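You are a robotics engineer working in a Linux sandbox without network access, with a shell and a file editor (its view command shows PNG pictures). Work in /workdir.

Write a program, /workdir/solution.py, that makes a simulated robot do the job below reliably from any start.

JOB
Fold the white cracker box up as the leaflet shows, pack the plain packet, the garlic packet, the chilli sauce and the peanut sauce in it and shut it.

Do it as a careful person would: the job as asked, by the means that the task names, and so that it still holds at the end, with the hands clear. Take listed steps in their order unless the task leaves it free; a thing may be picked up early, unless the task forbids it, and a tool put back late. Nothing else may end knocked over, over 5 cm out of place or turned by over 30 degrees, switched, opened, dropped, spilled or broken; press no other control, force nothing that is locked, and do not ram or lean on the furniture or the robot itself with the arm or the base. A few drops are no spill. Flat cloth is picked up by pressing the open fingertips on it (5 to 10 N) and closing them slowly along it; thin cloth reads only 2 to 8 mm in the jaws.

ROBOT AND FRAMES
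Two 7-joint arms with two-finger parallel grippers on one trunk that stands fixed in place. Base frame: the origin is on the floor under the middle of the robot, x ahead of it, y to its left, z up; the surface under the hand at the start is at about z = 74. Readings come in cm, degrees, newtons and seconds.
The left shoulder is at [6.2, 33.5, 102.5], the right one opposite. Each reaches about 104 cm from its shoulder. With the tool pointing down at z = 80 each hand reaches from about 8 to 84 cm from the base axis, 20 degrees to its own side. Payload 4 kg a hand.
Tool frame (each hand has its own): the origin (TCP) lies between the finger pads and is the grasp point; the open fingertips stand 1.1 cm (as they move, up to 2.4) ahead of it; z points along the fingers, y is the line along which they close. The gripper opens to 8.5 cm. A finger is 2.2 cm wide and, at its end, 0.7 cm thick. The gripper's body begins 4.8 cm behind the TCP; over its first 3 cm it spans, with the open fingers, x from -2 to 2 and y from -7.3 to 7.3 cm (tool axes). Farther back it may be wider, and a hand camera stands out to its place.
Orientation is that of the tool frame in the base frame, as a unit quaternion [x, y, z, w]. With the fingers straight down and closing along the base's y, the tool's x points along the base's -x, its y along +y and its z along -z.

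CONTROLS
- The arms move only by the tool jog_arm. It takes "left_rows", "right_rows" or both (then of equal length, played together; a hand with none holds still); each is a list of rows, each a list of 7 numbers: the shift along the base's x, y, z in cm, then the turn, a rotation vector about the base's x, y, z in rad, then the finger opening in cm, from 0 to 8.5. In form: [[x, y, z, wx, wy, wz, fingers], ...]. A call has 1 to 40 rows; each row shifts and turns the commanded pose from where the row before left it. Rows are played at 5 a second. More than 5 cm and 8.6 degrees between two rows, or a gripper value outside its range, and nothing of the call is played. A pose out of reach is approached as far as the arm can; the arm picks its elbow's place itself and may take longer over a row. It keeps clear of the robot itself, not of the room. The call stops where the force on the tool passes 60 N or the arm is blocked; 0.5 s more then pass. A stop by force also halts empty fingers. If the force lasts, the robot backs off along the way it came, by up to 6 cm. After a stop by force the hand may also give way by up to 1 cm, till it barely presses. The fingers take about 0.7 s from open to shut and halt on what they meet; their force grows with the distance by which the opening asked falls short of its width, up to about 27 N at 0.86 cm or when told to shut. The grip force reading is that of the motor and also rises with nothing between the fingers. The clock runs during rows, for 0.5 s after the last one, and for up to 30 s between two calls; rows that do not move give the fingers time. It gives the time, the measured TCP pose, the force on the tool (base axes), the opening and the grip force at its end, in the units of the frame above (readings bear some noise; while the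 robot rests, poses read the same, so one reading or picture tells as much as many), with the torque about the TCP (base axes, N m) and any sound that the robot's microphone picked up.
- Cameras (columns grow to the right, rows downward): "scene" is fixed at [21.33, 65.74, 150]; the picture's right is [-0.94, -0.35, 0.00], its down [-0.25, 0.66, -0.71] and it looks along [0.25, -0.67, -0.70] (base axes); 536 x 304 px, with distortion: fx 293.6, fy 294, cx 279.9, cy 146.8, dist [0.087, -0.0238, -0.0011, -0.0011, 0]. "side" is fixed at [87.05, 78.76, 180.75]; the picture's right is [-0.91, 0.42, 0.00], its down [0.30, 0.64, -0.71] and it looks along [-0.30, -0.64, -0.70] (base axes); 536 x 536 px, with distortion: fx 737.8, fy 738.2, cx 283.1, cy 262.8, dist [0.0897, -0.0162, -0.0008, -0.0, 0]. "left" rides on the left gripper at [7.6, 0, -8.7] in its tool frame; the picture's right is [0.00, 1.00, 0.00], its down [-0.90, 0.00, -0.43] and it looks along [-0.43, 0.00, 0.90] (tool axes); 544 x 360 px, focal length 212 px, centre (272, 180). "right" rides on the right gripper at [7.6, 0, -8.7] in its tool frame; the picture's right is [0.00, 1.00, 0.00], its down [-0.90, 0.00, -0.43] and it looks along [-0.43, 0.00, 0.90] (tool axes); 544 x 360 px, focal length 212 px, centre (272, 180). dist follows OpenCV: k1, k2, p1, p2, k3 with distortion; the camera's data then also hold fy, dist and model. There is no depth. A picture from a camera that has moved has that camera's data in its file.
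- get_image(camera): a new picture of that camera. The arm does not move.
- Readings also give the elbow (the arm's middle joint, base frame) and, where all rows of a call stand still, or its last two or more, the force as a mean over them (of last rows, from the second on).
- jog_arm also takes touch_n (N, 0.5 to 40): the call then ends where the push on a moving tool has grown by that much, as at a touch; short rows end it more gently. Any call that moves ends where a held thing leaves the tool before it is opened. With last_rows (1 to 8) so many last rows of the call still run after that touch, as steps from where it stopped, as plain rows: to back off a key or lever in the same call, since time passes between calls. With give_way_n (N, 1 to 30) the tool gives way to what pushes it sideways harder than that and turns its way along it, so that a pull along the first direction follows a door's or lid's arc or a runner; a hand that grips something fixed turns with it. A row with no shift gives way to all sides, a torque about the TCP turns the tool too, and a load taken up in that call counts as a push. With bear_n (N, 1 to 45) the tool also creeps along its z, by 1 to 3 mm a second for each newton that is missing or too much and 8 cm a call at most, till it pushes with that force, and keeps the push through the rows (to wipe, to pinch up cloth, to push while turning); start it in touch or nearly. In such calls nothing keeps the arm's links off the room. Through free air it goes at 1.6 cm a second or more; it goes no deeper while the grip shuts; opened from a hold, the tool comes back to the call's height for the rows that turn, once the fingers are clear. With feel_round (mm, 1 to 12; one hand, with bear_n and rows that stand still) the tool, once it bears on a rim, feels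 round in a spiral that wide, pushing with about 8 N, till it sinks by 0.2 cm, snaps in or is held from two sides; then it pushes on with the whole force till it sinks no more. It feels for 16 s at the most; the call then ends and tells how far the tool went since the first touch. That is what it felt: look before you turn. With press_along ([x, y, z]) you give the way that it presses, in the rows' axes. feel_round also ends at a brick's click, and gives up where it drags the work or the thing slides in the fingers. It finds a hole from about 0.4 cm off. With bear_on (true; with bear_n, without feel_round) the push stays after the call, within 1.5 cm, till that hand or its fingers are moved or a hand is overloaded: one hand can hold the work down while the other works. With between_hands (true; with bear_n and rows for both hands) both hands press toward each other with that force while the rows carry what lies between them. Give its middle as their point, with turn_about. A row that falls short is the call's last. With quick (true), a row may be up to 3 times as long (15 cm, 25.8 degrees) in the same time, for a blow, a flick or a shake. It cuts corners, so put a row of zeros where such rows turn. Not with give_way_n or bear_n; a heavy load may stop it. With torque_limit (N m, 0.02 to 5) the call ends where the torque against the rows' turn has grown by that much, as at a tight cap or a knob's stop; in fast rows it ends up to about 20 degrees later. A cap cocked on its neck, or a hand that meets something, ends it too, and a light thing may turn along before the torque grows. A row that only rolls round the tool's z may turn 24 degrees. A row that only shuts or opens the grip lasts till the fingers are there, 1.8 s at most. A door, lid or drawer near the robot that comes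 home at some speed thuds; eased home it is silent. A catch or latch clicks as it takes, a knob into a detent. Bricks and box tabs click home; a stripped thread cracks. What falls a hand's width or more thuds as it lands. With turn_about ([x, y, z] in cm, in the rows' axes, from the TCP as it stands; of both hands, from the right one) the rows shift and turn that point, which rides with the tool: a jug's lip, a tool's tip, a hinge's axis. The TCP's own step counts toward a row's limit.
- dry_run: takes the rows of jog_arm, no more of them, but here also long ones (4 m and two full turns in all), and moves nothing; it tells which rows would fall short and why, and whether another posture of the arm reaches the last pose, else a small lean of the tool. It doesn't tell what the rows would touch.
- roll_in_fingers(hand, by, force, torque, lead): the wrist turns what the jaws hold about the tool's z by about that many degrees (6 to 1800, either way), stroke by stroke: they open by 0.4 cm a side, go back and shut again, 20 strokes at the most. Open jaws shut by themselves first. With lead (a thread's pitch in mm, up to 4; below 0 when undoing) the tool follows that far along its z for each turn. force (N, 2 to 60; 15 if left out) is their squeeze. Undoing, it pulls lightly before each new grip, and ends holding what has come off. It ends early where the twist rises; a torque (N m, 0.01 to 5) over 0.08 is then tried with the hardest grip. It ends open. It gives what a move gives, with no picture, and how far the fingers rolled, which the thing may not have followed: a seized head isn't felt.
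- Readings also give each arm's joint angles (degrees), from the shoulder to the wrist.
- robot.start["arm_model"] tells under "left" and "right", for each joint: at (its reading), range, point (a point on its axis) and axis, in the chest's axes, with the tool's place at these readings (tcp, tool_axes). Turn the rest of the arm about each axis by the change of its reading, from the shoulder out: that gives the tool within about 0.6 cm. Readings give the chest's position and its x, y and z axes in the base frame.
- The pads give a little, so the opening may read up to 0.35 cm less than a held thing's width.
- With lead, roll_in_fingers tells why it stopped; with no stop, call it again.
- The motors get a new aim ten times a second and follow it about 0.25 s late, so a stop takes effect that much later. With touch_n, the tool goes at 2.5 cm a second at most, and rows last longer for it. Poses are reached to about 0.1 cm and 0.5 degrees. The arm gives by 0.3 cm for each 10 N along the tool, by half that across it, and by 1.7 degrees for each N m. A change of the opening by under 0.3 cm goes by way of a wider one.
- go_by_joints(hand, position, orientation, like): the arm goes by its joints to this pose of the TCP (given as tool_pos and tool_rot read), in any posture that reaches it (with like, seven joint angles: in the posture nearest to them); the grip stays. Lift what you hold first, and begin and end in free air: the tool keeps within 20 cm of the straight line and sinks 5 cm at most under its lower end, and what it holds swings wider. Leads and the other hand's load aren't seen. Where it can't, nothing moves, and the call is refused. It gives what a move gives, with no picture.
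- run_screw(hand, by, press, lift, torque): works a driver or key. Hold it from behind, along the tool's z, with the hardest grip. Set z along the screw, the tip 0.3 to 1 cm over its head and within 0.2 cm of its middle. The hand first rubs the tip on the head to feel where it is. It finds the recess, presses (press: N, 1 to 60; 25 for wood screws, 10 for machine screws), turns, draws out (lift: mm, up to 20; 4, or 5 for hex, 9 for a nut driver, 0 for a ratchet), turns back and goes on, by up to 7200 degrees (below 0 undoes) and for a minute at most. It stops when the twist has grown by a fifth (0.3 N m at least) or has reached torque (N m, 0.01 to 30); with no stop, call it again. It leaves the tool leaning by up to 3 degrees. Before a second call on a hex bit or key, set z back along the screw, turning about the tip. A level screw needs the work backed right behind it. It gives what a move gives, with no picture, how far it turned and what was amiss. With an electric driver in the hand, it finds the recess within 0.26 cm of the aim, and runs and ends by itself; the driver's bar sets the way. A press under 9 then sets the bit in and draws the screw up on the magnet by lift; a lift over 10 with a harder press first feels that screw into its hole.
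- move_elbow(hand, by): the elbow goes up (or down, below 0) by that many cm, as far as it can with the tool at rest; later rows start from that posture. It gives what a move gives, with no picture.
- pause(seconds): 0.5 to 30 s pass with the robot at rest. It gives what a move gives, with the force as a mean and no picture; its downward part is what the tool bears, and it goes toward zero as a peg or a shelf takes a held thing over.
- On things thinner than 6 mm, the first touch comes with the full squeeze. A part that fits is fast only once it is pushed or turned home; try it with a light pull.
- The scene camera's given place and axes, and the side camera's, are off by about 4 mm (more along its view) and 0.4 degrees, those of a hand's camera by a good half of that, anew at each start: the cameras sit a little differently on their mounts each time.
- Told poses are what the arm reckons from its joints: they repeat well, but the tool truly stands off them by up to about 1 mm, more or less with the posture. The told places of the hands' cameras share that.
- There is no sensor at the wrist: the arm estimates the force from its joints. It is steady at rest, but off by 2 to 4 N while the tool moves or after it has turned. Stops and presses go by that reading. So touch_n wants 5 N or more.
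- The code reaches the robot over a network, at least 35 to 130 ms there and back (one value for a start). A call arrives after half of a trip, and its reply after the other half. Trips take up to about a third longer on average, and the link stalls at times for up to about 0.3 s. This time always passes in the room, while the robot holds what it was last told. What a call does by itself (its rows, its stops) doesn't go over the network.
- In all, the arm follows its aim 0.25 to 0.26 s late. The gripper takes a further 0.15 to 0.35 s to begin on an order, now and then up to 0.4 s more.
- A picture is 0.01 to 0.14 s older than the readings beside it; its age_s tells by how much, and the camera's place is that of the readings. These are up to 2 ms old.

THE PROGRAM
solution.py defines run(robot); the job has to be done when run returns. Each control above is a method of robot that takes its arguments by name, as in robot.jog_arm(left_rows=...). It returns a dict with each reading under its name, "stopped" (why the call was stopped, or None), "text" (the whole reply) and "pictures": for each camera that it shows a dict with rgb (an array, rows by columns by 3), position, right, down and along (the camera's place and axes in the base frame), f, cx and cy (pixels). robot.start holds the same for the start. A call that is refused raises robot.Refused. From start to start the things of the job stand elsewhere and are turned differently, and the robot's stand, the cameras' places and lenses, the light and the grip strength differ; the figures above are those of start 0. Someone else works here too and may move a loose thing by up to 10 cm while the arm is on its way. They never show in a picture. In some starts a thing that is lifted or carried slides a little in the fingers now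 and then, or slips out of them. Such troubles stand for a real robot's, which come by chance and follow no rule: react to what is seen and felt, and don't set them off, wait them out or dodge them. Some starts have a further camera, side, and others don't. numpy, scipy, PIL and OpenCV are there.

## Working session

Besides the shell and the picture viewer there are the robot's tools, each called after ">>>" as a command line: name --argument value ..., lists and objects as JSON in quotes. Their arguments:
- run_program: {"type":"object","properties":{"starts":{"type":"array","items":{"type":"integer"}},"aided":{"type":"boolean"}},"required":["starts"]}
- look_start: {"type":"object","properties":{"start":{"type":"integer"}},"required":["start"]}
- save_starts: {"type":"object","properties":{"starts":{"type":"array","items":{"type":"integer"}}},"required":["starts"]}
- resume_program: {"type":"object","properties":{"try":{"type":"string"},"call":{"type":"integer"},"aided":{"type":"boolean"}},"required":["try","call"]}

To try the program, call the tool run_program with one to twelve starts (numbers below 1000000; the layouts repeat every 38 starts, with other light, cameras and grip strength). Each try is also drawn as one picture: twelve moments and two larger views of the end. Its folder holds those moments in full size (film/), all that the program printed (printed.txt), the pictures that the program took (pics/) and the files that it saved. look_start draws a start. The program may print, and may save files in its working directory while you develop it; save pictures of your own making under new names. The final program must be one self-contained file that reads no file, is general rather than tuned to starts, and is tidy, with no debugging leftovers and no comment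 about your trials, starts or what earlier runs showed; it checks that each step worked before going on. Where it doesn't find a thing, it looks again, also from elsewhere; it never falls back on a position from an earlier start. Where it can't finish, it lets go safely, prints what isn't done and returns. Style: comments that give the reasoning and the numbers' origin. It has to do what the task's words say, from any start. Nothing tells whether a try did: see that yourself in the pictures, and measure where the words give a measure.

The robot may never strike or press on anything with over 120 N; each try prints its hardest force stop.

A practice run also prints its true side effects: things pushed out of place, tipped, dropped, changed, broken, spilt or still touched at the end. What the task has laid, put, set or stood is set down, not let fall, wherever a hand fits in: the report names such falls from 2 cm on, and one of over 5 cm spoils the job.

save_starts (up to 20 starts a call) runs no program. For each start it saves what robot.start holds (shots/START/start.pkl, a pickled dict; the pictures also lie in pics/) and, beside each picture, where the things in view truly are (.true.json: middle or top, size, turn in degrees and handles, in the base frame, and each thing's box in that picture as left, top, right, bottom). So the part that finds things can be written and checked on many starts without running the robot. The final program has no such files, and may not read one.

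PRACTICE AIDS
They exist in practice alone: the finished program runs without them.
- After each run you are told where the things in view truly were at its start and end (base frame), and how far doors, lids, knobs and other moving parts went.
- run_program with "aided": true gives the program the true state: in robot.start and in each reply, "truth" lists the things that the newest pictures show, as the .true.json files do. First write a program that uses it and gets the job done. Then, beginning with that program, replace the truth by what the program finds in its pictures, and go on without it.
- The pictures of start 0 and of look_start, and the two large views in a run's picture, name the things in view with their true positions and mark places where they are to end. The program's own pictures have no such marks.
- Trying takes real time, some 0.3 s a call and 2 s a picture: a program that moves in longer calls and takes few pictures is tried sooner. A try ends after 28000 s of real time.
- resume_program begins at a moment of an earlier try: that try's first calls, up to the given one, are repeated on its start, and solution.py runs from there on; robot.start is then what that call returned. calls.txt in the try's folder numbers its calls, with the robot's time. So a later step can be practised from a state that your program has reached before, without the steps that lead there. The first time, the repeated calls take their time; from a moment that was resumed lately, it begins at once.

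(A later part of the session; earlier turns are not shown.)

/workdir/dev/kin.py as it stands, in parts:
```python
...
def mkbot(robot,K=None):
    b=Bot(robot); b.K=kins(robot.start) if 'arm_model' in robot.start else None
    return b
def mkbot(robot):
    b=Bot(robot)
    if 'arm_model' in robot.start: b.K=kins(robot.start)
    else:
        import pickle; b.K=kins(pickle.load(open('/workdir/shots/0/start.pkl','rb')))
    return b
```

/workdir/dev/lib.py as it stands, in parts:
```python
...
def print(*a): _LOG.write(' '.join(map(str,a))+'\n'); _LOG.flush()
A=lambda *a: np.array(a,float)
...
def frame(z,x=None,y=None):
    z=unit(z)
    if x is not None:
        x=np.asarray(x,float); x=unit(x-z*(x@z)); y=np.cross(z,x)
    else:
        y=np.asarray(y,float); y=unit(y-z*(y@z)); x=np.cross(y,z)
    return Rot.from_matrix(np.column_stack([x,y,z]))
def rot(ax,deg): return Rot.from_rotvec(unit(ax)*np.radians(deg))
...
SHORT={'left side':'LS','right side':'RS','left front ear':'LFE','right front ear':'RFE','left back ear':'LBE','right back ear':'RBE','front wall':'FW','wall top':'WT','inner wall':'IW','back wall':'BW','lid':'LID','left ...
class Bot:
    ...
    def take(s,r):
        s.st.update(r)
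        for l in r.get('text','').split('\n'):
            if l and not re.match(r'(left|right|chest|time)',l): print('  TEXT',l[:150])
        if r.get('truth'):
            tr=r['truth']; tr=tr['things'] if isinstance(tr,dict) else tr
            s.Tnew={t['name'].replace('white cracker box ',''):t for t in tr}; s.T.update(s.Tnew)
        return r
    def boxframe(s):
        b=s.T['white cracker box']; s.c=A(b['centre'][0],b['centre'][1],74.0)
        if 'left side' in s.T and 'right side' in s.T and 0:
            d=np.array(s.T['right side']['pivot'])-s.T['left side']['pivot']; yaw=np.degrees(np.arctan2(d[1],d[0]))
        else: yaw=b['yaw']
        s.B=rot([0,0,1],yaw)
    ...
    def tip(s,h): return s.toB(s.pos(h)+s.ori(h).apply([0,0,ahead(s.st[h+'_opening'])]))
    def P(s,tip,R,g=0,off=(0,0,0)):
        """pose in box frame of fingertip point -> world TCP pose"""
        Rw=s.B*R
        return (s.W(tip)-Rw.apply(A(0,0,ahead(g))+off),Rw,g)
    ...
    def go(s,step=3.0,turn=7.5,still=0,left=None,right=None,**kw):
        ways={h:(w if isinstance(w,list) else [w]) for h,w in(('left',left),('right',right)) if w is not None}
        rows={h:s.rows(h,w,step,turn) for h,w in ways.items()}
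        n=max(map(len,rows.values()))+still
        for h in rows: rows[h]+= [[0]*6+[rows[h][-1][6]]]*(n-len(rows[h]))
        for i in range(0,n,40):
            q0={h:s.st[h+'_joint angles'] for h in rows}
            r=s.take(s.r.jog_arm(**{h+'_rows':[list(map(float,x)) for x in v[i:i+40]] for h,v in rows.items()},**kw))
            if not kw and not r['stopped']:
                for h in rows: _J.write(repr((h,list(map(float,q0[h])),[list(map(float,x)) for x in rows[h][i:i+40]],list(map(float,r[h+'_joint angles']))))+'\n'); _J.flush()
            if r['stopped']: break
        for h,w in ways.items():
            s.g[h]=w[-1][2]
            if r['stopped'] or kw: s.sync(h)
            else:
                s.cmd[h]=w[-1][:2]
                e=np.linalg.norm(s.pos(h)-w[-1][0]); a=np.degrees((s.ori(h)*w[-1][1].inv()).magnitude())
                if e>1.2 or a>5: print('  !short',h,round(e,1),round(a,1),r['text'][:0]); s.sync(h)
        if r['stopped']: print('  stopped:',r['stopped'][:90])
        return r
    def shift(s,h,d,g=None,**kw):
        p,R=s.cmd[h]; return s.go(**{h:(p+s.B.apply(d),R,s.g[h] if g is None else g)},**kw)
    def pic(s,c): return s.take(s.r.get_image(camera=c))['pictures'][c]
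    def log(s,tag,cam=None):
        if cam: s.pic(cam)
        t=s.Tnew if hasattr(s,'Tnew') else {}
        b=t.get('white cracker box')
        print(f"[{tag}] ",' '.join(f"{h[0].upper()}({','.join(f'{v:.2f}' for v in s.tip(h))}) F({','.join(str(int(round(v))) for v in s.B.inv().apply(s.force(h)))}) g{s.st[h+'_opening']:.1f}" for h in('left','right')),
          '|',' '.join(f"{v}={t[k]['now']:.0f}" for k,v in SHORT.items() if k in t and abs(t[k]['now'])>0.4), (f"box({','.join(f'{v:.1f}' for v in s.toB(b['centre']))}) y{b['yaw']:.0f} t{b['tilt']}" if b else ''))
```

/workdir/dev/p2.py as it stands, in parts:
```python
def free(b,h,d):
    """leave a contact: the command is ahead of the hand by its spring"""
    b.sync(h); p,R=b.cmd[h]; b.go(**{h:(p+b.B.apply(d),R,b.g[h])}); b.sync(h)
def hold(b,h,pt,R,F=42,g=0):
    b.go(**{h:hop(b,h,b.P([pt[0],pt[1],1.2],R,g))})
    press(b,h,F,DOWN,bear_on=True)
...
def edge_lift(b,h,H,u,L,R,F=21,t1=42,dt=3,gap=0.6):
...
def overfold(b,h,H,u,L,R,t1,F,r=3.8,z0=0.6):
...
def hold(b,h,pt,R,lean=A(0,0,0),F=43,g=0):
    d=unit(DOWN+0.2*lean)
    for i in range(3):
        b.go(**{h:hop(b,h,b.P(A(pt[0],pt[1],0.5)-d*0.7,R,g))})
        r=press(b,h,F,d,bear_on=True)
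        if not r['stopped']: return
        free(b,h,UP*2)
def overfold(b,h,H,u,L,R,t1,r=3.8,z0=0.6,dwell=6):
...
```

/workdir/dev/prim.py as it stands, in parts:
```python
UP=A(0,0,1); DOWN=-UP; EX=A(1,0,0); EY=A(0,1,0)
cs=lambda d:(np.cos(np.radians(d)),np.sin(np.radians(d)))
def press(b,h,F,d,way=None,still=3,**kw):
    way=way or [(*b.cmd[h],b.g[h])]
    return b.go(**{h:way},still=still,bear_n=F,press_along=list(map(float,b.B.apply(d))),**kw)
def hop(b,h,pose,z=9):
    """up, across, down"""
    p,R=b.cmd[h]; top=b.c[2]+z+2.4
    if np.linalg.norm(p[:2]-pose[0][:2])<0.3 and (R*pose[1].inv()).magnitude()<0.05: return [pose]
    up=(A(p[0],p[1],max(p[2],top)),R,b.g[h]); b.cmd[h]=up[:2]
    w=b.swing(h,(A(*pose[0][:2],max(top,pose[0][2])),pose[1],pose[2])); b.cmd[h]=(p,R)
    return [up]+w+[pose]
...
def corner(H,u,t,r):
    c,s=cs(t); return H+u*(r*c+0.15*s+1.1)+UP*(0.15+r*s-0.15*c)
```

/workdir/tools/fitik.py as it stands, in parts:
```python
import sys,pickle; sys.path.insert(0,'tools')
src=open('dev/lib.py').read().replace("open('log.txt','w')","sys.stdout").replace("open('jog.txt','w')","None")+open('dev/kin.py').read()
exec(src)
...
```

View /workdir/view/a.png

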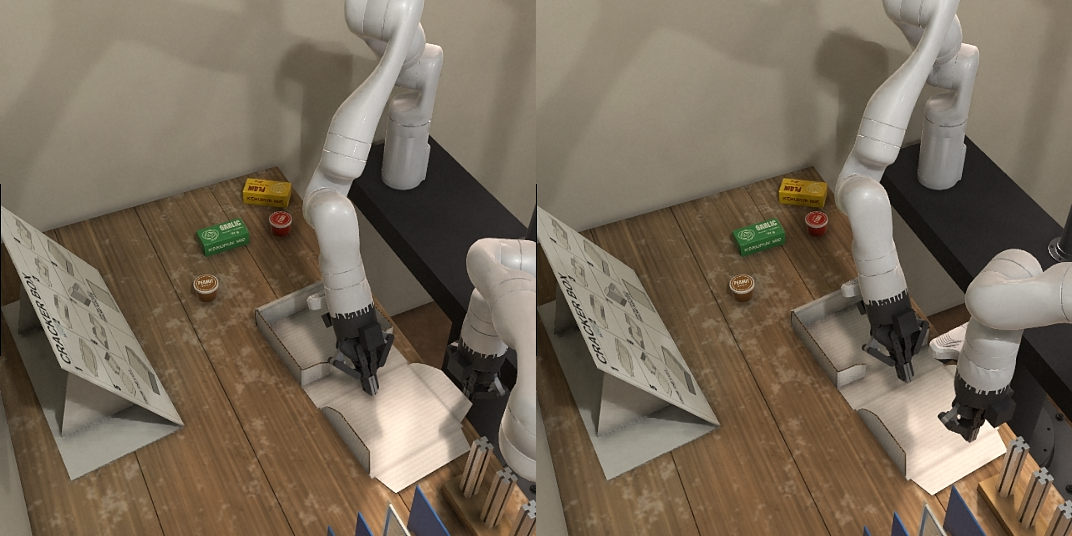

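```bash
cd /workdir
python3 - <<'E'
s=open('dev/lib.py').read()
s=s.replace("r'(left|right|chest|time)'","r'(left|right)_|chest|time|(left|right) joints allow|taken|stops so far'")
s=s.replace("if r['stopped']: print('  stopped:',r['stopped'][:90])","if r['stopped'] and 'touch_n' not in kw: s.log('STOP','side'); raise RuntimeError('stop')")
s=s.replace("""for k,v in SHORT.items() if k in t and abs(t[k]['now'])>0.4)""","""for k,v in SHORT.items() if k in t and abs(t[k]['now']-s.seen.get(k,0))>0.9 and [s.seen.__setitem__(k,t[k]['now'])])""").replace("s.T={}","s.T={}; s.seen={}")
open('dev/lib.py','w').write(s)
E
sed -n 72,80p runs/032_start0/calls.txt
cat > dev/e06.py <<'E'
def run(robot):
    b=mkbot(robot); b.pic('side'); b.boxframe(); h='right'; b.log('start')
    R=frame(DOWN,x=EX)
    b.go(right=[b.P([0,-7.8,7],R,3),b.P([0,-7.8,2],R,3)])
    b.shift(h,[0,0,0],g=0,still=3); b.shift(h,[4,-9,0.1]); b.shift(h,[0,0,0],g=3,still=3); b.shift(h,[0,0,7]); b.log('moved','side'); b.boxframe()
    RR=frame([0,0.55,-1],x=[0,-1,0]); R=frame(DOWN,x=-EX)
    for sx in (1,-1):
        u=EX*sx
        hold(b,'right',(0,15),RR,u); b.log('hold')
        edge_lift(b,'left',A(9.19*sx,19,0),u,4.1,R)
        overfold(b,'left',A(9.19*sx,24.5,0),u,4.1,R,165,12,r=3.2)
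        free(b,'right',UP*2); b.boxframe()
    b.log('wings','side')
    hold(b,'right',(0,14.5),RR,EY); b.log('hold')
    R=frame(DOWN,x=-EY)
    edge_lift(b,'left',A(0,28.23,0),EY,4.07,R,F=23)
    overfold(b,'left',A(0,28.23,0),EY,4.07,R,170,14,r=3.2)
    free(b,'right',UP*2); b.log('flap','side')
E
./mk prim.py p2.py e06.py
```

```text
72 176.6 s get_image
73 178.1 s jog_arm
74 180.9 s jog_arm
75 182.1 s jog_arm
76 182.9 s jog_arm
77 191.5 s jog_arm
78 193.7 s jog_arm
79 193.8 s get_image
80 199.2 s jog_arm
```

>>> resume_program --try "032_start0" --call 79 --aided true

```text
start 0: the program ran to its end; ended at 289 s after 45 calls; force stops 0; side effects: order box lid is still touched; picture: runs/033_start0/film.png
truly, at the start (base frame, cm): white cracker box middle [42.6, 1.0, 74.1], turned 7.0 degrees; plain packet middle [37.1, -39.3, 75.7], turned -35.0 degrees; white cracker box inside top [42.6, 1.2, 74.3], turned 7.0 degrees; garlic packet middle [51.4, -29.9, 75.7], turned 180.0 degrees; chilli sauce middle [38.8, -28.4, 75.7], turned 44.0 degrees; peanut sauce middle [59.7, -17.4, 75.7], turned 169.0 degrees; white cracker box left side middle [30.6, -0.6, 74.1], turned to -0.0 degrees (shut 90.0, open 0.0); white cracker box back wall middle [41.2, 11.5, 74.1], turned to -0.0 degrees (shut 90.0, open 0.0); white cracker box left back ear middle [29.3, 9.9, 74.1], turned to 0.0 degrees (shut 90.0, open 0.0); white cracker box front wall middle [44.0, -9.5, 74.1], turned to -0.0 degrees (shut 90.0, open 0.0); white cracker box left front ear middle [32.0, -11.2, 74.1], turned to -0.0 degrees (shut 90.0, open 0.0); white cracker box wall top middle [44.3, -12.2, 74.1], turned to -0.0 degrees (shut 90.0, open 0.0); white cracker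 box right side middle [54.6, 2.5, 74.1], turned to 0.0 degrees (shut 90.0, open 0.0); white cracker box lid middle [39.9, 21.4, 74.1], turned to -0.0 degrees (shut 90.0, open 0.0); white cracker box right back ear middle [53.2, 13.0, 74.1], turned to 0.0 degrees (shut 90.0, open 0.0); white cracker box left lid wing middle [28.9, 20.3, 74.1], turned to 0.0 degrees (shut 90.0, open 0.0)
truly, at the end (base frame, cm): white cracker box middle [48.7, -7.0, 74.2], turned 7.0 degrees; plain packet middle [37.1, -39.3, 75.7], turned -35.0 degrees; white cracker box inside top [48.7, -6.9, 74.3], turned 7.0 degrees; garlic packet middle [51.4, -29.9, 75.7], turned 180.0 degrees; chilli sauce middle [38.8, -28.4, 75.7], turned 44.0 degrees; peanut sauce middle [59.7, -17.4, 75.7], turned 169.0 degrees; white cracker box back wall middle [47.5, 3.5, 74.1], turned to -0.1 degrees (shut 90.0, open 0.0); white cracker box lid flap middle [45.5, 20.6, 76.1], turned to 101.4 degrees (shut 90.0, open 0.0); white cracker box lid middle [46.3, 13.4, 74.1], turned to 0.1 degrees (shut 90.0, open 0.0); white cracker box left back ear middle [40.9, -0.1, 76.5], turned to 89.4 degrees (shut 90.0, open 0.0); white cracker box right back ear middle [54.7, 1.7, 76.5], turned to 86.7 degrees (shut 90.0, open 0.0); white cracker box left lid wing middle [37.5, 12.7, 76.0], turned to 100.1 degrees (shut 90.0, open 0.0); white cracker box right lid wing middle [55.1, 14.8, 76.0], turned to 100.9 degrees (shut 90.0, open 0.0); white cracker box left side middle [39.1, -8.2, 76.6], turned to 90.5 degrees (shut 90.0, open 0.0); white cracker box right side middle [58.3, -5.9, 76.6], turned to 90.6 degrees (shut 90.0, open 0.0); slotted post middle [38.5, 39.2, 82.0], turned -90.0 degrees
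truly, parts that move: white cracker box left side turns from 90 (shut) to 0 (open) degrees: -0 at the start, -0 to 90.6 on the way, 90.5 at the end; white cracker box back wall turns from 90 (shut) to 0 (open) degrees: -0 at the start, -0.3 to 0.4 on the way, -0.1 at the end; white cracker box left back ear turns from 90 (shut) to 0 (open) degrees: 0 at the start, 0 to 89.6 on the way, 89.4 at the end; white cracker box front wall turns from 90 (shut) to 0 (open) degrees: -0 at the start, -0 to 90.5 on the way, 89.4 at the end; white cracker box left front ear turns from 90 (shut) to 0 (open) degrees: -0 at the start, -0 to -0 on the way, -0 at the end; white cracker box wall top turns from 90 (shut) to 0 (open) degrees: -0 at the start, -0 to 92.7 on the way, 91.3 at the end; white cracker box right side turns from 90 (shut) to 0 (open) degrees: 0 at the start, 0 to 90.6 on the way, 90.6 at the end; white cracker box lid turns from 90 (shut) to 0 (open) degrees: -0 at the start, -0.4 to 0.4 on the way, 0.1 at the end
```

```bash
cd /workdir; ./lg; ./pv side 2
```

```text
runs/033_start0
03:12:21
[start]  L(8.07,23.63,10.11) F(0,0,-1) R(0.03,-7.82,7.56) F(1,0,0) | LS=91 RS=91 RBE=87 FW=89 WT=93 IW=86 box(0.0,0.0,0.1) y7 t0
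[moved]  L(8.07,23.63,10.10) F(-1,1,0) R(3.94,-16.86,9.24) F(2,1,0) g3.0 | LBE=90 WT=91 IW=88 box(3.9,-9.0,0.1) y7 t0
[hold]  L(4.09,32.66,10.15) F(0,0,-1) R(0.16,15.22,0.76) F(-8,-5,31) |  box(0.2,0.2,0.1) y7 t0
[down]  L(14.95,19.09,-0.01) F(-2,1,3) R(0.18,15.23,0.75) F(-11,-6,41) |  box(0.3,0.2,0.2) y7 t0
[bear]  L(14.59,19.24,0.33) F(20,0,0) R(0.17,15.27,0.75) F(-11,-7,43) | RW=4 box(0.3,0.3,0.2) y7 t0
[lifted]  L(11.36,19.16,2.73) F(6,1,0) R(0.18,15.34,0.77) F(-12,-8,42) | RW=79 box(0.4,0.3,0.2) y8 t0
[free]  L(15.31,19.09,3.56) F(1,0,-1) R(0.19,15.34,0.77) F(-11,-7,42) | RW=38 box(0.4,0.3,0.2) y8 t0
[over]  L(7.37,24.54,1.33) F(3,0,3) R(0.20,15.35,0.77) F(-11,-6,42) | RW=162 box(0.4,0.3,0.2) y8 t0
[pressed]  L(7.17,24.55,0.72) F(3,2,13) R(0.21,15.36,0.77) F(-11,-6,41) | RW=172 box(0.4,0.3,0.2) y8 t0
[off]  L(11.10,24.57,6.90) F(-2,0,-1) R(0.22,15.37,0.77) F(-11,-6,41) | RW=101 box(0.5,0.3,0.2) y8 t0
  !short right 1.9 0.7 
[hold]  L(10.98,24.03,6.89) F(0,1,-1) R(0.11,14.84,0.78) F(-4,-6,40) |  box(0.1,-0.0,0.2) y8 t0
[down]  L(-14.96,18.93,-0.02) F(1,1,1) R(0.12,14.85,0.77) F(-4,-8,45) |  box(0.1,-0.0,0.2) y8 t0
[bear]  L(-13.84,19.11,0.01) F(-18,1,6) R(0.34,14.94,0.78) F(-2,-6,42) |  box(0.2,0.1,0.2) y7 t0
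[lifted]  L(-11.59,19.05,2.73) F(-8,2,3) R(0.82,15.01,0.78) F(3,-3,41) | LW=57 box(0.4,0.1,0.2) y6 t0
[free]  L(-15.32,19.00,3.73) F(1,1,0) R(0.82,15.01,0.78) F(3,-3,41) | LW=25 box(0.4,0.1,0.2) y6 t0
[over]  L(-7.12,24.41,1.28) F(-1,1,4) R(0.82,15.02,0.78) F(4,-3,43) | LW=154 box(0.4,0.1,0.2) y6 t0
[pressed]  L(-6.86,24.41,0.57) F(-2,2,12) R(0.82,15.02,0.78) F(4,-3,42) | LW=172 box(0.4,0.1,0.2) y6 t0
[off]  L(-11.17,24.56,6.95) F(1,1,-1) R(0.82,15.02,0.78) F(5,-3,43) | LW=100 box(0.4,0.1,0.2) y6 t0
  !short right 2.1 1.2 
[wings]  L(-11.49,24.33,6.96) F(1,1,-1) R(-0.02,14.88,0.78) F(6,3,11) |  box(0.0,0.0,0.1) y7 t0
[hold]  L(-11.56,24.37,6.96) F(0,1,-1) R(-0.51,14.37,0.76) F(-7,-11,41) |  box(-0.1,0.0,0.2) y7 t0
[down]  L(0.07,33.93,0.00) F(-2,1,-1) R(-0.49,14.39,0.76) F(-8,-11,43) |  box(-0.1,0.0,0.2) y7 t0
[bear]  L(-0.05,33.40,0.03) F(-1,24,1) R(-0.48,14.40,0.76) F(-7,-12,42) |  box(-0.1,0.1,0.2) y7 t0
[lifted]  L(-0.05,32.07,3.02) F(-3,17,8) R(-0.47,14.39,0.76) F(-8,-12,42) | FL=49 box(-0.1,0.0,0.2) y7 t0
[free]  L(-0.04,35.32,3.61) F(-1,0,-3) R(-0.46,14.41,0.76) F(-8,-11,42) | FL=21 box(0.0,0.1,0.2) y7 t0
[over]  L(0.10,26.25,0.96) F(-2,3,0) R(-0.42,14.44,0.76) F(-7,-12,43) | FL=168 box(0.0,0.1,0.2) y7 t0
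[pressed]  L(0.13,26.16,0.70) F(-5,6,14) R(-0.40,14.46,0.76) F(-7,-12,41) | FL=172 box(0.0,0.1,0.2) y7 t0
[off]  L(0.08,30.25,7.07) F(-3,1,-3) R(-0.39,14.46,0.76) F(-6,-11,41) | FL=101 box(0.0,0.1,0.2) y7 t0
  !short right 1.9 0.4 
[flap]  L(0.13,30.24,7.00) F(-2,2,-4) R(-0.42,14.44,0.82) F(2,-4,9) |  box(0.0,0.2,0.2) y7 t0
['146_side.png', '161_side.png']
```

```bash
cd /workdir; tail -2 runs/033_start0/calls.txt
cat >> dev/p2.py <<'E'
def lidpt(bw,lid,r,n=0.0):
    """point r along the lid from its hinge, n off its inner face; (y,z)"""
    c,s=cs(bw); c2,s2=cs(bw+lid)
    return A(8.17+4.81*c+r*c2-n*s2,0.15+4.81*s+r*s2+n*c2)
def raise_lid(b):
    RR=frame([0,0.3,-1],x=[0,-1,0])
    hold(b,'right',(4,1),RR,F=25); b.log('hold')
    R=frame(DOWN,x=-EY); h='left'; x=-8.75
    def at(t,g): y,z=lidpt(t,0,7.5,2.9); return b.P([x,y,z-1.0],R,g)
    b.go(left=hop(b,h,at(0,2.5),z=7)); b.go(left=at(0,0),still=3); b.log('pinched')
    for ts in ((5,10,15,20,25,30),(37,45,52,60),(68,76,84,92)):
        b.go(left=[at(t,0) for t in ts]); b.log(f'raise {ts[-1]}')
    b.take(b.r.pause(seconds=5)); b.log('held','side')
    b.go(left=[at(t,0) for t in (84,76,68,60,55)]); b.go(left=at(55,2.5),still=2); b.shift(h,[0,0,8]); b.log('let go')
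    free(b,'right',UP*5)
def shut(b):
    RR=frame([0,0.7,-1],x=[0,-1,0]); h='left'
    b.go(right=hop(b,'right',b.P([0,-7.8,6],RR,0,A(1.1,0,0)),z=9)); press(b,'right',30,DOWN,bear_on=True); b.log('hold')
    R=frame(DOWN,x=-EY)
    def behind(t): y,z=lidpt(t,0,15.3,-0.15); return b.P([0,y+1.1,z-2.8],R)
    def over(t): y,z=lidpt(90,t,12,-0.15); return b.P([0,y+1.1,z],R)
    b.go(left=hop(b,h,behind(48),z=22)); b.log('behind')
    b.go(left=[behind(t) for t in (55,62,70,78,85,90)]); b.log('up')
    for ts in ((8,16,24,32),(40,48,56)):
        b.go(left=[over(t) for t in ts]); b.log(f'over {ts[-1]}')
    b.pic('side')
    free(b,'right',UP*3.5-EY*3); b.shift('right',[0,-8,0]); b.log('hold off')
    for ts in ((62,68),(72,76),(80,84),(87,90),(92,)):
        b.go(left=[over(t) for t in ts]); b.log(f'over {ts[-1]}')
    b.pic('side')
    press(b,h,12,DOWN,still=5); b.log('press')
    b.take(b.r.pause(seconds=5)); b.log('held','side')
    free(b,h,UP*3); b.log('free'); b.shift(h,[0,0,12]); b.log('away','side')
E
cat > dev/e06.py <<'E'
def run(robot):
    b=mkbot(robot); b.pic('side'); b.boxframe(); b.log('start')
    free(b,'right',UP*4)
    raise_lid(b); b.boxframe(); shut(b)
E
./mk prim.py p2.py e06.py
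```

```text
123 289.0 s jog_arm
124 289.2 s get_image
```

>>> resume_program --try "033_start0" --call 124 --aided true

```text
start 0: the program ran to its end; ended at 345 s after 36 calls; force stops 0; side effects: none; picture: runs/034_start0/film.png
truly, at the start (base frame, cm): white cracker box middle [42.6, 1.0, 74.1], turned 7.0 degrees; plain packet middle [37.1, -39.3, 75.7], turned -35.0 degrees; white cracker box inside top [42.6, 1.2, 74.3], turned 7.0 degrees; garlic packet middle [51.4, -29.9, 75.7], turned 180.0 degrees; chilli sauce middle [38.8, -28.4, 75.7], turned 44.0 degrees; peanut sauce middle [59.7, -17.4, 75.7], turned 169.0 degrees; white cracker box left side middle [30.6, -0.6, 74.1], turned to -0.0 degrees (shut 90.0, open 0.0); white cracker box back wall middle [41.2, 11.5, 74.1], turned to -0.0 degrees (shut 90.0, open 0.0); white cracker box left back ear middle [29.3, 9.9, 74.1], turned to 0.0 degrees (shut 90.0, open 0.0); white cracker box front wall middle [44.0, -9.5, 74.1], turned to -0.0 degrees (shut 90.0, open 0.0); white cracker box left front ear middle [32.0, -11.2, 74.1], turned to -0.0 degrees (shut 90.0, open 0.0); white cracker box wall top middle [44.3, -12.2, 74.1], turned to -0.0 degrees (shut 90.0, open 0.0); white cracker box right side middle [54.6, 2.5, 74.1], turned to 0.0 degrees (shut 90.0, open 0.0); white cracker box lid middle [39.9, 21.4, 74.1], turned to -0.0 degrees (shut 90.0, open 0.0); white cracker box right back ear middle [53.2, 13.0, 74.1], turned to 0.0 degrees (shut 90.0, open 0.0); white cracker box left lid wing middle [28.9, 20.3, 74.1], turned to 0.0 degrees (shut 90.0, open 0.0)
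truly, at the end (base frame, cm): white cracker box middle [49.5, -7.0, 74.1], turned 8.0 degrees; plain packet middle [37.1, -39.3, 75.7], turned -35.0 degrees; white cracker box inside top [49.5, -6.8, 74.3], turned 8.0 degrees; garlic packet middle [51.4, -29.9, 75.7], turned 180.0 degrees; chilli sauce middle [38.8, -28.4, 75.7], turned 44.0 degrees; peanut sauce middle [59.7, -17.4, 75.7], turned 169.0 degrees; white cracker box wall top middle [50.6, -14.8, 78.9], turned to 92.7 degrees (shut 90.0, open 0.0); white cracker box front wall middle [50.6, -15.1, 76.6], turned to 89.4 degrees (shut 90.0, open 0.0); white cracker box inner wall middle [50.5, -14.4, 76.6], turned to 86.5 degrees (shut 90.0, open 0.0); white cracker box left side middle [40.0, -8.3, 76.6], turned to 90.5 degrees (shut 90.0, open 0.0); white cracker box right side middle [59.1, -5.7, 76.6], turned to 90.5 degrees (shut 90.0, open 0.0); white cracker box left back ear middle [41.6, -0.2, 76.5], turned to 89.6 degrees (shut 90.0, open 0.0); white cracker box right back ear middle [55.3, 1.8, 76.5], turned to 86.9 degrees (shut 90.0, open 0.0); white cracker box back wall middle [48.1, 3.0, 75.6], turned to 35.8 degrees (shut 90.0, open 0.0); white cracker box lid middle [47.0, 11.5, 80.8], turned to -5.8 degrees (shut 90.0, open 0.0); white cracker box right lid wing middle [55.8, 12.1, 82.5], turned to 100.9 degrees (shut 90.0, open 0.0)
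truly, parts that move: white cracker box left side turns from 90 (shut) to 0 (open) degrees: -0 at the start, -0 to 90.6 on the way, 90.5 at the end; white cracker box back wall turns from 90 (shut) to 0 (open) degrees: -0 at the start, -0.3 to 90.7 on the way, 35.8 at the end; white cracker box left back ear turns from 90 (shut) to 0 (open) degrees: 0 at the start, 0 to 92.8 on the way, 89.6 at the end; white cracker box front wall turns from 90 (shut) to 0 (open) degrees: -0 at the start, -0 to 90.5 on the way, 89.4 at the end; white cracker box left front ear turns from 90 (shut) to 0 (open) degrees: -0 at the start, -0 to -0 on the way, -0 at the end; white cracker box wall top turns from 90 (shut) to 0 (open) degrees: -0 at the start, -0 to 92.7 on the way, 92.7 at the end; white cracker box right side turns from 90 (shut) to 0 (open) degrees: 0 at the start, 0 to 90.6 on the way, 90.5 at the end; white cracker box lid turns from 90 (shut) to 0 (open) degrees: -0 at the start, -14.7 to 3.4 on the way, -5.8 at the end
```

```bash
cd /workdir; ./lg; ./pv side 4
```

```text
runs/034_start0
03:16:20
[start]  L(0.11,30.03,6.98) F(-2,2,-3) R(-0.46,14.25,0.83) F(2,-4,9) | LS=90 RS=91 LBE=89 RBE=87 LW=100 RW=101 FL=101 box(0.0,0.0,0.2) y7 t0
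[hold]  L(0.08,30.06,7.00) F(-3,1,-5) R(4.01,0.95,0.57) F(-6,-2,25) | FW=89 WT=91 IW=88 box(0.0,0.0,0.1) y7 t0
[pinched]  L(-8.86,20.62,2.05) F(-3,2,-4) g0.3 R(4.18,1.00,0.57) F(-4,-2,24) | LW=90 box(0.1,0.1,0.1) y6 t0
[raise 30]  L(-8.89,17.83,7.68) F(-4,7,-4) g0.3 R(4.20,0.99,0.56) F(-3,-3,25) | BW=28 LID=1 box(0.1,-0.0,0.1) y7 t0
[raise 60]  L(-8.89,12.11,11.42) F(-6,8,1) g0.3 R(4.23,0.97,0.56) F(-2,-2,24) | RBE=88 BW=58 LID=3 box(0.2,-0.0,0.1) y7 t0
[raise 92]  L(-8.89,5.52,11.88) F(-7,12,7) g0.3 R(4.63,0.68,0.55) F(2,-3,25) | LBE=93 RBE=92 BW=91 LID=-15 LW=88 FL=107 box(0.7,-0.6,0.1) y10 t0
[held]  L(-8.91,5.36,11.85) F(-7,10,7) g0.3 R(4.65,0.66,0.55) F(3,-3,24) |  box(0.7,-0.6,0.1) y10 t0
[let go]  L(-8.76,12.89,18.97) F(-2,1,-5) g2.5 R(4.69,1.11,0.56) F(4,-2,24) | LBE=90 RBE=87 BW=40 FL=102 box(0.8,0.0,0.1) y8 t0
  !short right 1.7 0.9 
[hold]  L(-9.37,13.06,18.94) F(-2,1,-4) g2.5 R(-0.03,-6.83,5.70) F(-4,0,26) | FW=90 LID=-5 box(0.0,0.0,0.1) y8 t0
[behind]  L(-0.06,22.89,12.28) F(-2,2,-2) R(-0.01,-6.82,5.69) F(-4,-1,31) | WT=92 IW=87 FL=127 box(0.0,0.0,0.1) y8 t0
[up]  L(-0.13,9.40,17.50) F(-2,1,-4) R(-0.00,-6.83,5.69) F(-4,-1,30) | FL=102 box(0.0,0.0,0.1) y8 t0
[over 32]  L(-0.07,3.04,15.24) F(-2,1,-3) R(0.00,-6.82,5.69) F(-3,1,30) | BW=36 box(0.0,0.0,0.1) y8 t0
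[over 56]  L(-0.09,-0.55,11.85) F(-1,2,-3) R(0.00,-6.82,5.69) F(-2,0,30) |  box(0.0,0.0,0.1) y8 t0
  !short right 1.5 0.7 
[hold off]  L(-0.04,-0.55,11.85) F(-2,1,-3) R(-0.06,-17.92,7.61) F(3,0,2) | FW=89 box(-0.0,-0.1,0.1) y8 t0
[over 68]  L(-0.11,-1.76,9.61) F(-2,2,-3) R(-0.09,-17.92,7.67) F(3,0,0) |  box(-0.0,-0.1,0.1) y8 t0
[over 76]  L(-0.09,-2.23,7.98) F(-2,1,-3) R(-0.09,-17.92,7.67) F(4,1,0) |  box(-0.0,-0.1,0.1) y8 t0
[over 84]  L(-0.11,-2.59,6.34) F(-2,1,-3) R(-0.08,-17.92,7.67) F(3,1,0) |  box(-0.0,-0.1,0.1) y8 t0
[over 90]  L(-0.10,-2.62,5.08) F(-2,2,-3) R(-0.09,-17.92,7.67) F(3,2,-1) |  box(-0.0,-0.1,0.1) y8 t0
[over 92]  L(-0.09,-2.64,4.66) F(-2,2,-3) R(-0.09,-17.91,7.67) F(4,1,0) |  box(-0.0,-0.1,0.1) y8 t0
[press]  L(-0.08,-2.71,1.14) F(-2,1,-3) R(-0.09,-17.92,7.67) F(3,0,0) |  box(-0.0,-0.1,0.1) y8 t0
[held]  L(-0.08,-2.70,1.13) F(-2,2,-3) R(-0.09,-17.92,7.67) F(3,0,1) |  box(-0.0,-0.1,0.1) y8 t0
[free]  L(-0.13,-2.59,4.10) F(-2,0,-4) R(-0.09,-17.92,7.67) F(3,2,0) |  box(-0.0,-0.1,0.1) y8 t0
[away]  L(-0.11,-2.66,16.14) F(-2,2,-4) R(-0.08,-17.91,7.67) F(3,2,0) |  box(-0.0,-0.1,0.1) y8 t0
['187_side.png', '195_side.png', '198_side.png', '202_side.png']
```

View /workdir/view/a.png

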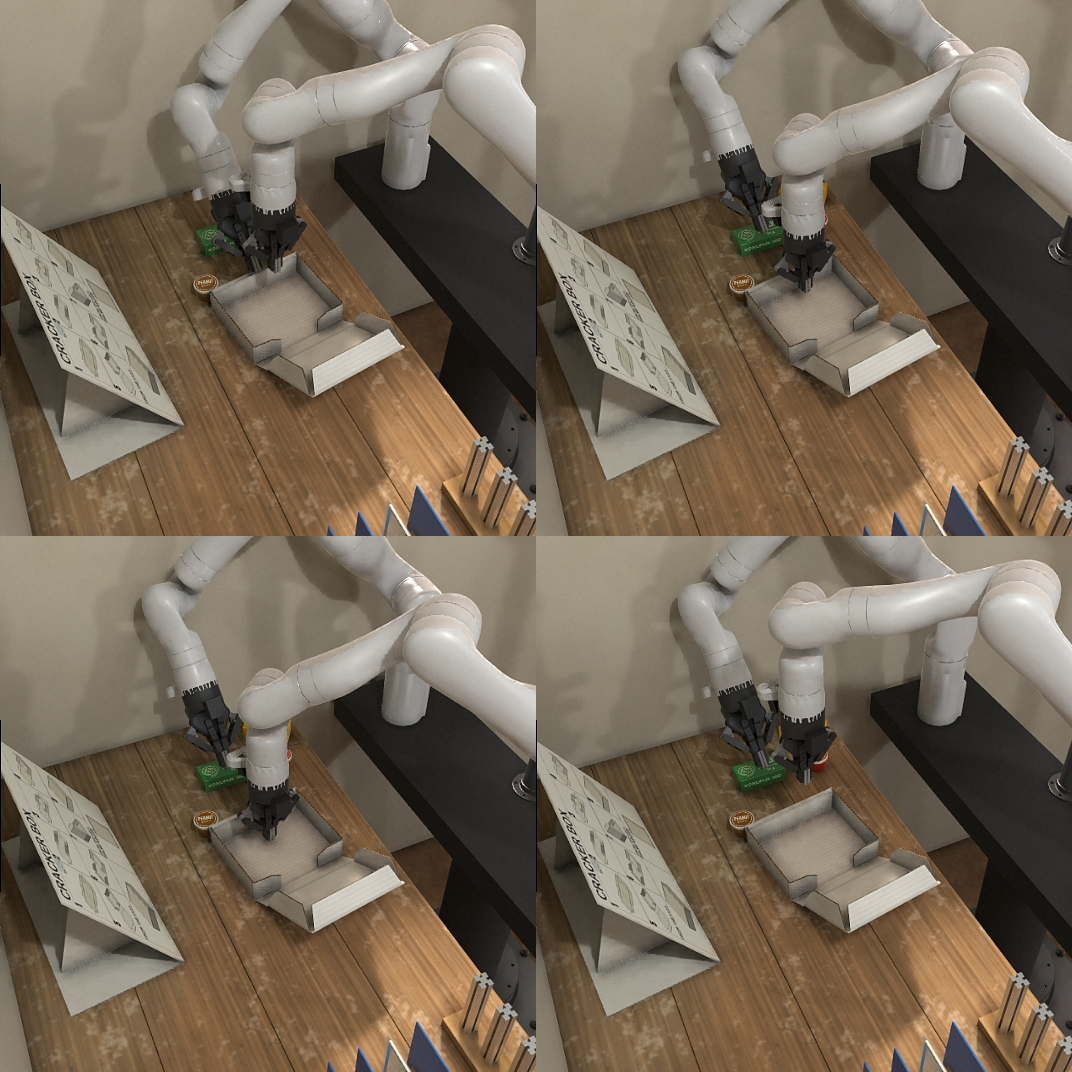

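```bash
cd /workdir; tail -1 runs/034_start0/calls.txt
python3 - <<'E'
s=open('dev/p2.py').read()
s=s.replace("b.go(left=hop(b,h,behind(48),z=22)); b.log('behind')","b.go(left=hop(b,h,behind(18),z=17)); b.log('behind')")
s=s.replace("b.go(left=[behind(t) for t in (55,62,70,78,85,90)]); b.log('up')","b.go(left=[behind(t) for t in (26,34,42,50,58,66)]); b.log('mid'); b.go(left=[behind(t) for t in (74,82,90)]); b.log('up')")
open('dev/p2.py','w').write(s)
E
cat > dev/e06.py <<'E'
def run(robot):
    b=mkbot(robot); b.pic('side'); b.boxframe(); b.log('start')
    b.shift('left',[0,20,2]); shut(b)
E
./mk prim.py p2.py e06.py
```

```text
160 344.5 s get_image
```

>>> resume_program --try "034_start0" --call 160 --aided true

```text
start 0: the program ran to its end; ended at 377 s after 24 calls; force stops 0; side effects: none; picture: runs/035_start0/film.png
truly, at the start (base frame, cm): white cracker box middle [42.6, 1.0, 74.1], turned 7.0 degrees; plain packet middle [37.1, -39.3, 75.7], turned -35.0 degrees; white cracker box inside top [42.6, 1.2, 74.3], turned 7.0 degrees; garlic packet middle [51.4, -29.9, 75.7], turned 180.0 degrees; chilli sauce middle [38.8, -28.4, 75.7], turned 44.0 degrees; peanut sauce middle [59.7, -17.4, 75.7], turned 169.0 degrees; white cracker box left side middle [30.6, -0.6, 74.1], turned to -0.0 degrees (shut 90.0, open 0.0); white cracker box back wall middle [41.2, 11.5, 74.1], turned to -0.0 degrees (shut 90.0, open 0.0); white cracker box left back ear middle [29.3, 9.9, 74.1], turned to 0.0 degrees (shut 90.0, open 0.0); white cracker box front wall middle [44.0, -9.5, 74.1], turned to -0.0 degrees (shut 90.0, open 0.0); white cracker box left front ear middle [32.0, -11.2, 74.1], turned to -0.0 degrees (shut 90.0,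 open 0.0); white cracker box wall top middle [44.3, -12.2, 74.1], turned to -0.0 degrees (shut 90.0, open 0.0); white cracker box right side middle [54.6, 2.5, 74.1], turned to 0.0 degrees (shut 90.0, open 0.0); white cracker box lid middle [39.9, 21.4, 74.1], turned to -0.0 degrees (shut 90.0, open 0.0); white cracker box right back ear middle [53.2, 13.0, 74.1], turned to 0.0 degrees (shut 90.0, open 0.0); white cracker box left lid wing middle [28.9, 20.3, 74.1], turned to 0.0 degrees (shut 90.0, open 0.0)
truly, at the end (base frame, cm): white cracker box middle [49.7, -7.5, 74.1], turned 7.0 degrees; plain packet middle [37.1, -39.3, 75.7], turned -35.0 degrees; garlic packet middle [51.4, -29.9, 75.7], turned 180.0 degrees; chilli sauce middle [38.8, -28.4, 75.7], turned 44.0 degrees; peanut sauce middle [59.7, -17.4, 75.7], turned 169.0 degrees; white cracker box lid flap middle [49.1, -2.3, 91.7], turned to 101.2 degrees (shut 90.0, open 0.0); white cracker box wall top middle [50.7, -15.3, 78.9], turned to 92.9 degrees (shut 90.0, open 0.0); white cracker box front wall middle [50.8, -15.6, 76.6], turned to 89.4 degrees (shut 90.0, open 0.0); white cracker box inner wall middle [50.7, -14.9, 76.6], turned to 86.3 degrees (shut 90.0, open 0.0); white cracker box lid middle [48.6, 1.5, 85.2], turned to 55.1 degrees (shut 90.0, open 0.0); white cracker box left lid wing middle [39.7, -1.5, 85.0], turned to 89.0 degrees (shut 90.0, open 0.0); white cracker box right lid wing middle [57.6, 0.9, 85.0], turned to 100.8 degrees (shut 90.0, open 0.0); white cracker box left side middle [40.2, -8.7, 76.6], turned to 90.5 degrees (shut 90.0, open 0.0); white cracker box right side middle [59.3, -6.2, 76.6], turned to 90.5 degrees (shut 90.0, open 0.0); white cracker box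 left back ear middle [41.9, -0.6, 76.5], turned to 89.0 degrees (shut 90.0, open 0.0); white cracker box right back ear middle [55.6, 1.3, 76.5], turned to 87.5 degrees (shut 90.0, open 0.0)
truly, parts that move: white cracker box left side turns from 90 (shut) to 0 (open) degrees: -0 at the start, -0 to 90.5 on the way, 90.5 at the end; white cracker box back wall turns from 90 (shut) to 0 (open) degrees: -0 at the start, -0.1 to 90.7 on the way, 86.7 at the end; white cracker box left back ear turns from 90 (shut) to 0 (open) degrees: 0 at the start, 0 to 92.8 on the way, 89 at the end; white cracker box front wall turns from 90 (shut) to 0 (open) degrees: -0 at the start, -0 to 90.5 on the way, 89.4 at the end; white cracker box left front ear turns from 90 (shut) to 0 (open) degrees: -0 at the start, -0 to -0 on the way, -0 at the end; white cracker box wall top turns from 90 (shut) to 0 (open) degrees: -0 at the start, -0 to 92.9 on the way, 92.9 at the end; white cracker box right side turns from 90 (shut) to 0 (open) degrees: 0 at the start, 0 to 90.6 on the way, 90.5 at the end; white cracker box lid turns from 90 (shut) to 0 (open) degrees: -0 at the start, -14.7 to 92.3 on the way, 55.1 at the end
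```

```bash
cd /workdir; ./lg; ./pv side 4
```

```text
runs/035_start0
03:19:21
[start]  L(-0.07,-2.57,16.13) F(-2,2,-3) R(-0.08,-17.81,7.69) F(3,2,0) | LS=90 RS=90 LBE=90 RBE=87 FW=89 WT=93 IW=86 BW=36 LID=-6 RW=101 box(0.0,0.0,0.1) y8 t0
[hold]  L(-0.15,17.45,18.17) F(-2,1,-3) R(0.03,-6.79,5.67) F(-3,-1,26) | FW=90 LW=89 FL=102 box(0.0,0.0,0.1) y8 t0
[behind]  L(-0.02,28.42,3.42) F(-3,1,-3) R(0.03,-6.79,5.68) F(-3,0,31) |  box(0.0,0.0,0.1) y8 t0
[mid]  L(-0.07,17.61,15.60) F(-3,2,-2) R(0.05,-6.79,5.68) F(-3,-1,31) | BW=67 LID=-2 box(0.0,0.0,0.1) y8 t0
[up]  L(-0.03,9.47,17.38) F(-1,2,-4) R(0.06,-6.80,5.67) F(-2,-1,30) | BW=88 LID=2 box(0.1,-0.0,0.2) y8 t0
[over 32]  L(-0.04,3.08,15.19) F(-1,2,-2) R(0.08,-6.80,5.67) F(-4,-1,30) | BW=90 LID=31 box(0.1,-0.0,0.2) y8 t0
[over 56]  L(-0.11,-0.59,11.71) F(-2,3,-2) R(0.07,-6.81,5.67) F(-4,-1,29) | LID=56 box(0.1,-0.0,0.2) y8 t0
  !short right 1.5 0.8 
[hold off]  L(-0.03,-0.61,11.75) F(-1,2,-3) R(0.09,-17.93,7.62) F(2,1,-1) | FW=89 box(0.2,-0.2,0.1) y7 t0
[over 68]  L(-0.04,-1.84,9.45) F(-1,1,-2) R(0.08,-17.89,7.63) F(2,1,0) | LID=67 box(0.1,-0.4,0.1) y7 t0
[over 76]  L(-0.05,-2.32,7.95) F(-2,2,-3) R(0.08,-17.89,7.62) F(3,1,0) | LID=75 box(0.1,-0.4,0.1) y7 t0
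[over 84]  L(-0.07,-2.65,6.33) F(-1,1,-2) R(0.08,-17.90,7.63) F(2,0,-1) | LID=83 box(0.1,-0.4,0.1) y7 t0
[over 90]  L(-0.06,-2.69,5.09) F(-3,1,-2) R(0.08,-17.89,7.63) F(2,0,-1) | LID=90 box(0.1,-0.4,0.1) y7 t0
[over 92]  L(-0.05,-2.70,4.65) F(-3,0,-1) R(0.08,-17.89,7.63) F(2,0,-1) | LID=92 box(0.1,-0.4,0.1) y7 t0
[press]  L(-0.05,-2.72,4.57) F(-6,5,12) R(0.06,-17.88,7.64) F(2,0,0) |  box(0.1,-0.5,0.1) y7 t0
[held]  L(-0.04,-2.74,4.56) F(-5,4,11) R(0.06,-17.88,7.64) F(1,1,1) |  box(0.1,-0.5,0.1) y7 t0
[free]  L(-0.06,-2.73,6.72) F(-2,0,-4) R(0.08,-17.89,7.63) F(2,0,0) | BW=87 LID=86 box(0.1,-0.5,0.1) y7 t0
[away]  L(-0.06,-2.71,18.70) F(-2,1,-4) R(0.08,-17.89,7.62) F(2,0,0) | LID=55 box(0.1,-0.5,0.1) y7 t0
['214_side.png', '223_side.png', '226_side.png', '229_side.png']
```

View /workdir/view/a.png

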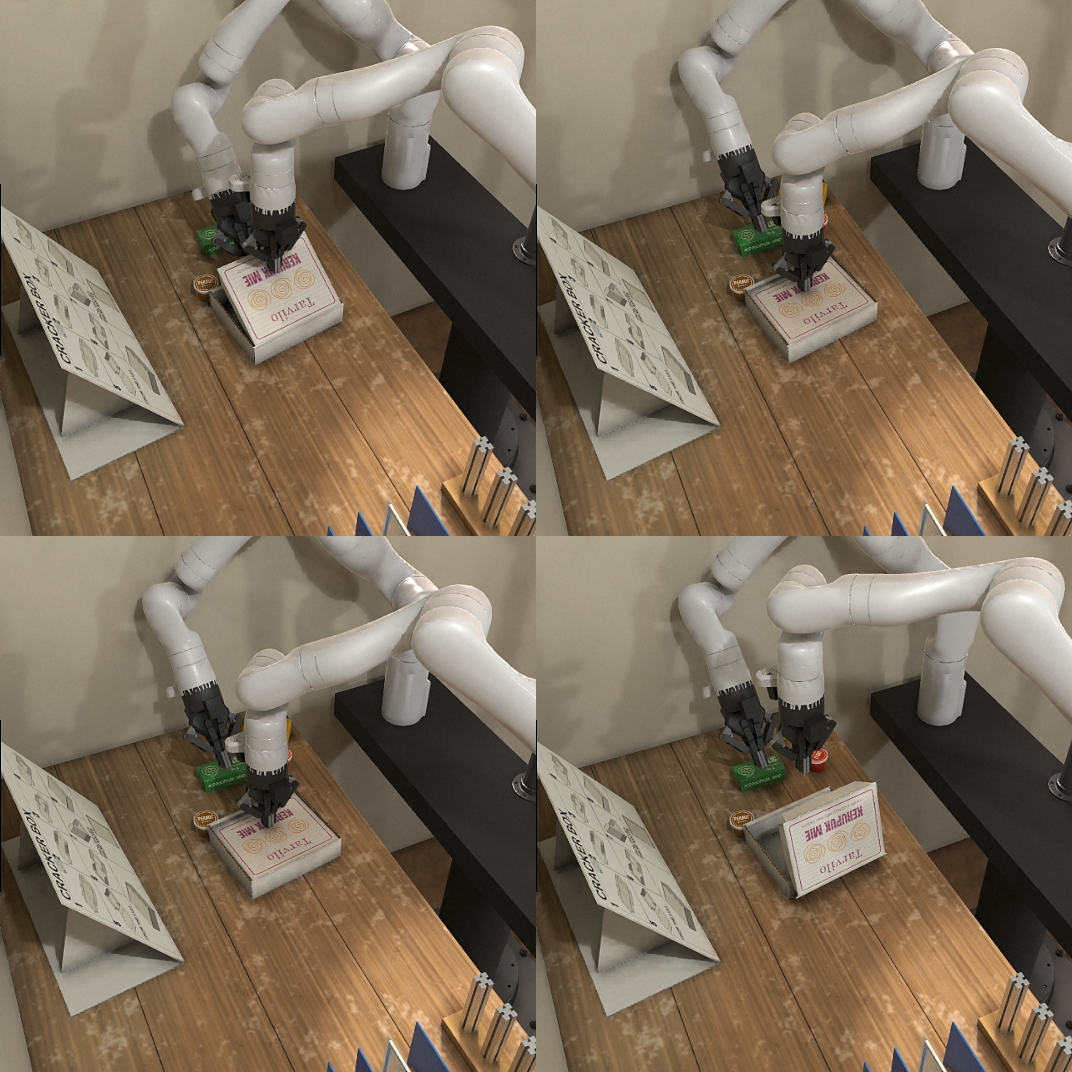

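```bash
cd /workdir; sed -n 115,124p runs/033_start0/calls.txt
cat >> dev/p2.py <<'E'
def wallhold(b,x=0):
    RR=frame([0,0.7,-1],x=[0,-1,0])
    b.go(right=hop(b,'right',b.P([x,-7.9,5.8],RR,0,A(1.1,0,0)),z=9)); press(b,'right',30,DOWN,bear_on=True); b.log('hold')
def raise_lid(b):
    h='left'; x=-8.9
    def at(t,g):
        R=rot(EX,t*0.85-25)*frame(DOWN,x=-EY); y,z=lidpt(t,0,7.5,2.9); return b.P([x,y,z],R,g,A(0,0,-1.0))
    b.go(left=hop(b,h,at(0,2.5),z=7)); b.go(left=at(0,0),still=3); b.log('pinched')
    for ts in ((5,10,15,20,25,30),(37,45,52,60,68,75)):
        b.go(left=[at(t,0) for t in ts]); b.log(f'raise {ts[-1]}')
    b.take(b.r.pause(seconds=5)); b.log('held','side')
    b.go(left=[at(t,0) for t in (68,60,52,45)]); b.go(left=at(45,2.5),still=2); b.shift(h,[0,0,8]); b.log('let go')
def shut(b):
    h='left'; R=frame(DOWN,x=-EY)
    def behind(t): y,z=lidpt(t,0,15.3,-0.15); return b.P([0,y+1.1,z-2.8],R)
    def over(t): y,z=lidpt(90,t,12,-0.15); return b.P([0,y+1.1,z],R)
    b.go(left=hop(b,h,behind(15),z=19)); b.log('behind')
    b.go(left=[behind(t) for t in (22,28,34,42,50,58,66)]); b.log('mid'); b.go(left=[behind(t) for t in (74,82,90)]); b.log('up')
    for ts in ((8,16,24,32),(40,48,56),(60,64),(68,),(72,),(75,),(78,)):
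        b.go(left=[over(t) for t in ts]); b.log(f'over {ts[-1]}')
    b.pic('side')
    free(b,'right',UP*2-EY*1.0); b.shift('right',[0,-8,2]); b.log('hold off')
    for ts in ((82,86),(88,90),(92,)):
        b.go(left=[over(t) for t in ts]); b.log(f'over {ts[-1]}')
    press(b,h,12,DOWN,still=5); b.log('press')
    b.take(b.r.pause(seconds=5)); b.log('held','side')
    free(b,h,UP*3); b.log('free'); b.shift(h,[0,0,12]); b.log('away','side')
E
cat > dev/e06.py <<'E'
def run(robot):
    b=mkbot(robot); b.pic('side'); b.boxframe(); b.log('start')
    R=frame(DOWN,x=-EY); H=A(0,28.23,0); u=EY; L=4.07; r=3.2; h='left'
    def side(t): c,s=cs(t); return H+u*(L*c+0.15*s+1.1)+UP*np.interp(t,[40,88],[0.6,r])
    first=side(0)+u*0.3; p=b.tip(h)
    b.go(left=[b.P(A(first[0],first[1],p[2]),R),b.P(first,R)]+[b.P(side(t),R) for t in np.arange(25,91,9)]+[b.P(corner(H,u,t,r),R) for t in np.linspace(100,146,6)])
    b.take(b.r.pause(seconds=6)); b.log('over'); b.shift(h,[0,1,2]); b.shift(h,[0,2,3]); b.log('off')
    free(b,'right',UP*7); b.boxframe(); wallhold(b,3); raise_lid(b); b.boxframe(); shut(b)
E
./mk prim.py p2.py e06.py
```

```text
115 268.6 s jog_arm
116 270.5 s jog_arm
117 273.9 s jog_arm
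118 275.0 s jog_arm
119 279.6 s jog_arm
120 286.0 s jog_arm
121 286.8 s jog_arm
122 288.2 s jog_arm
123 289.0 s jog_arm
124 289.2 s get_image
```

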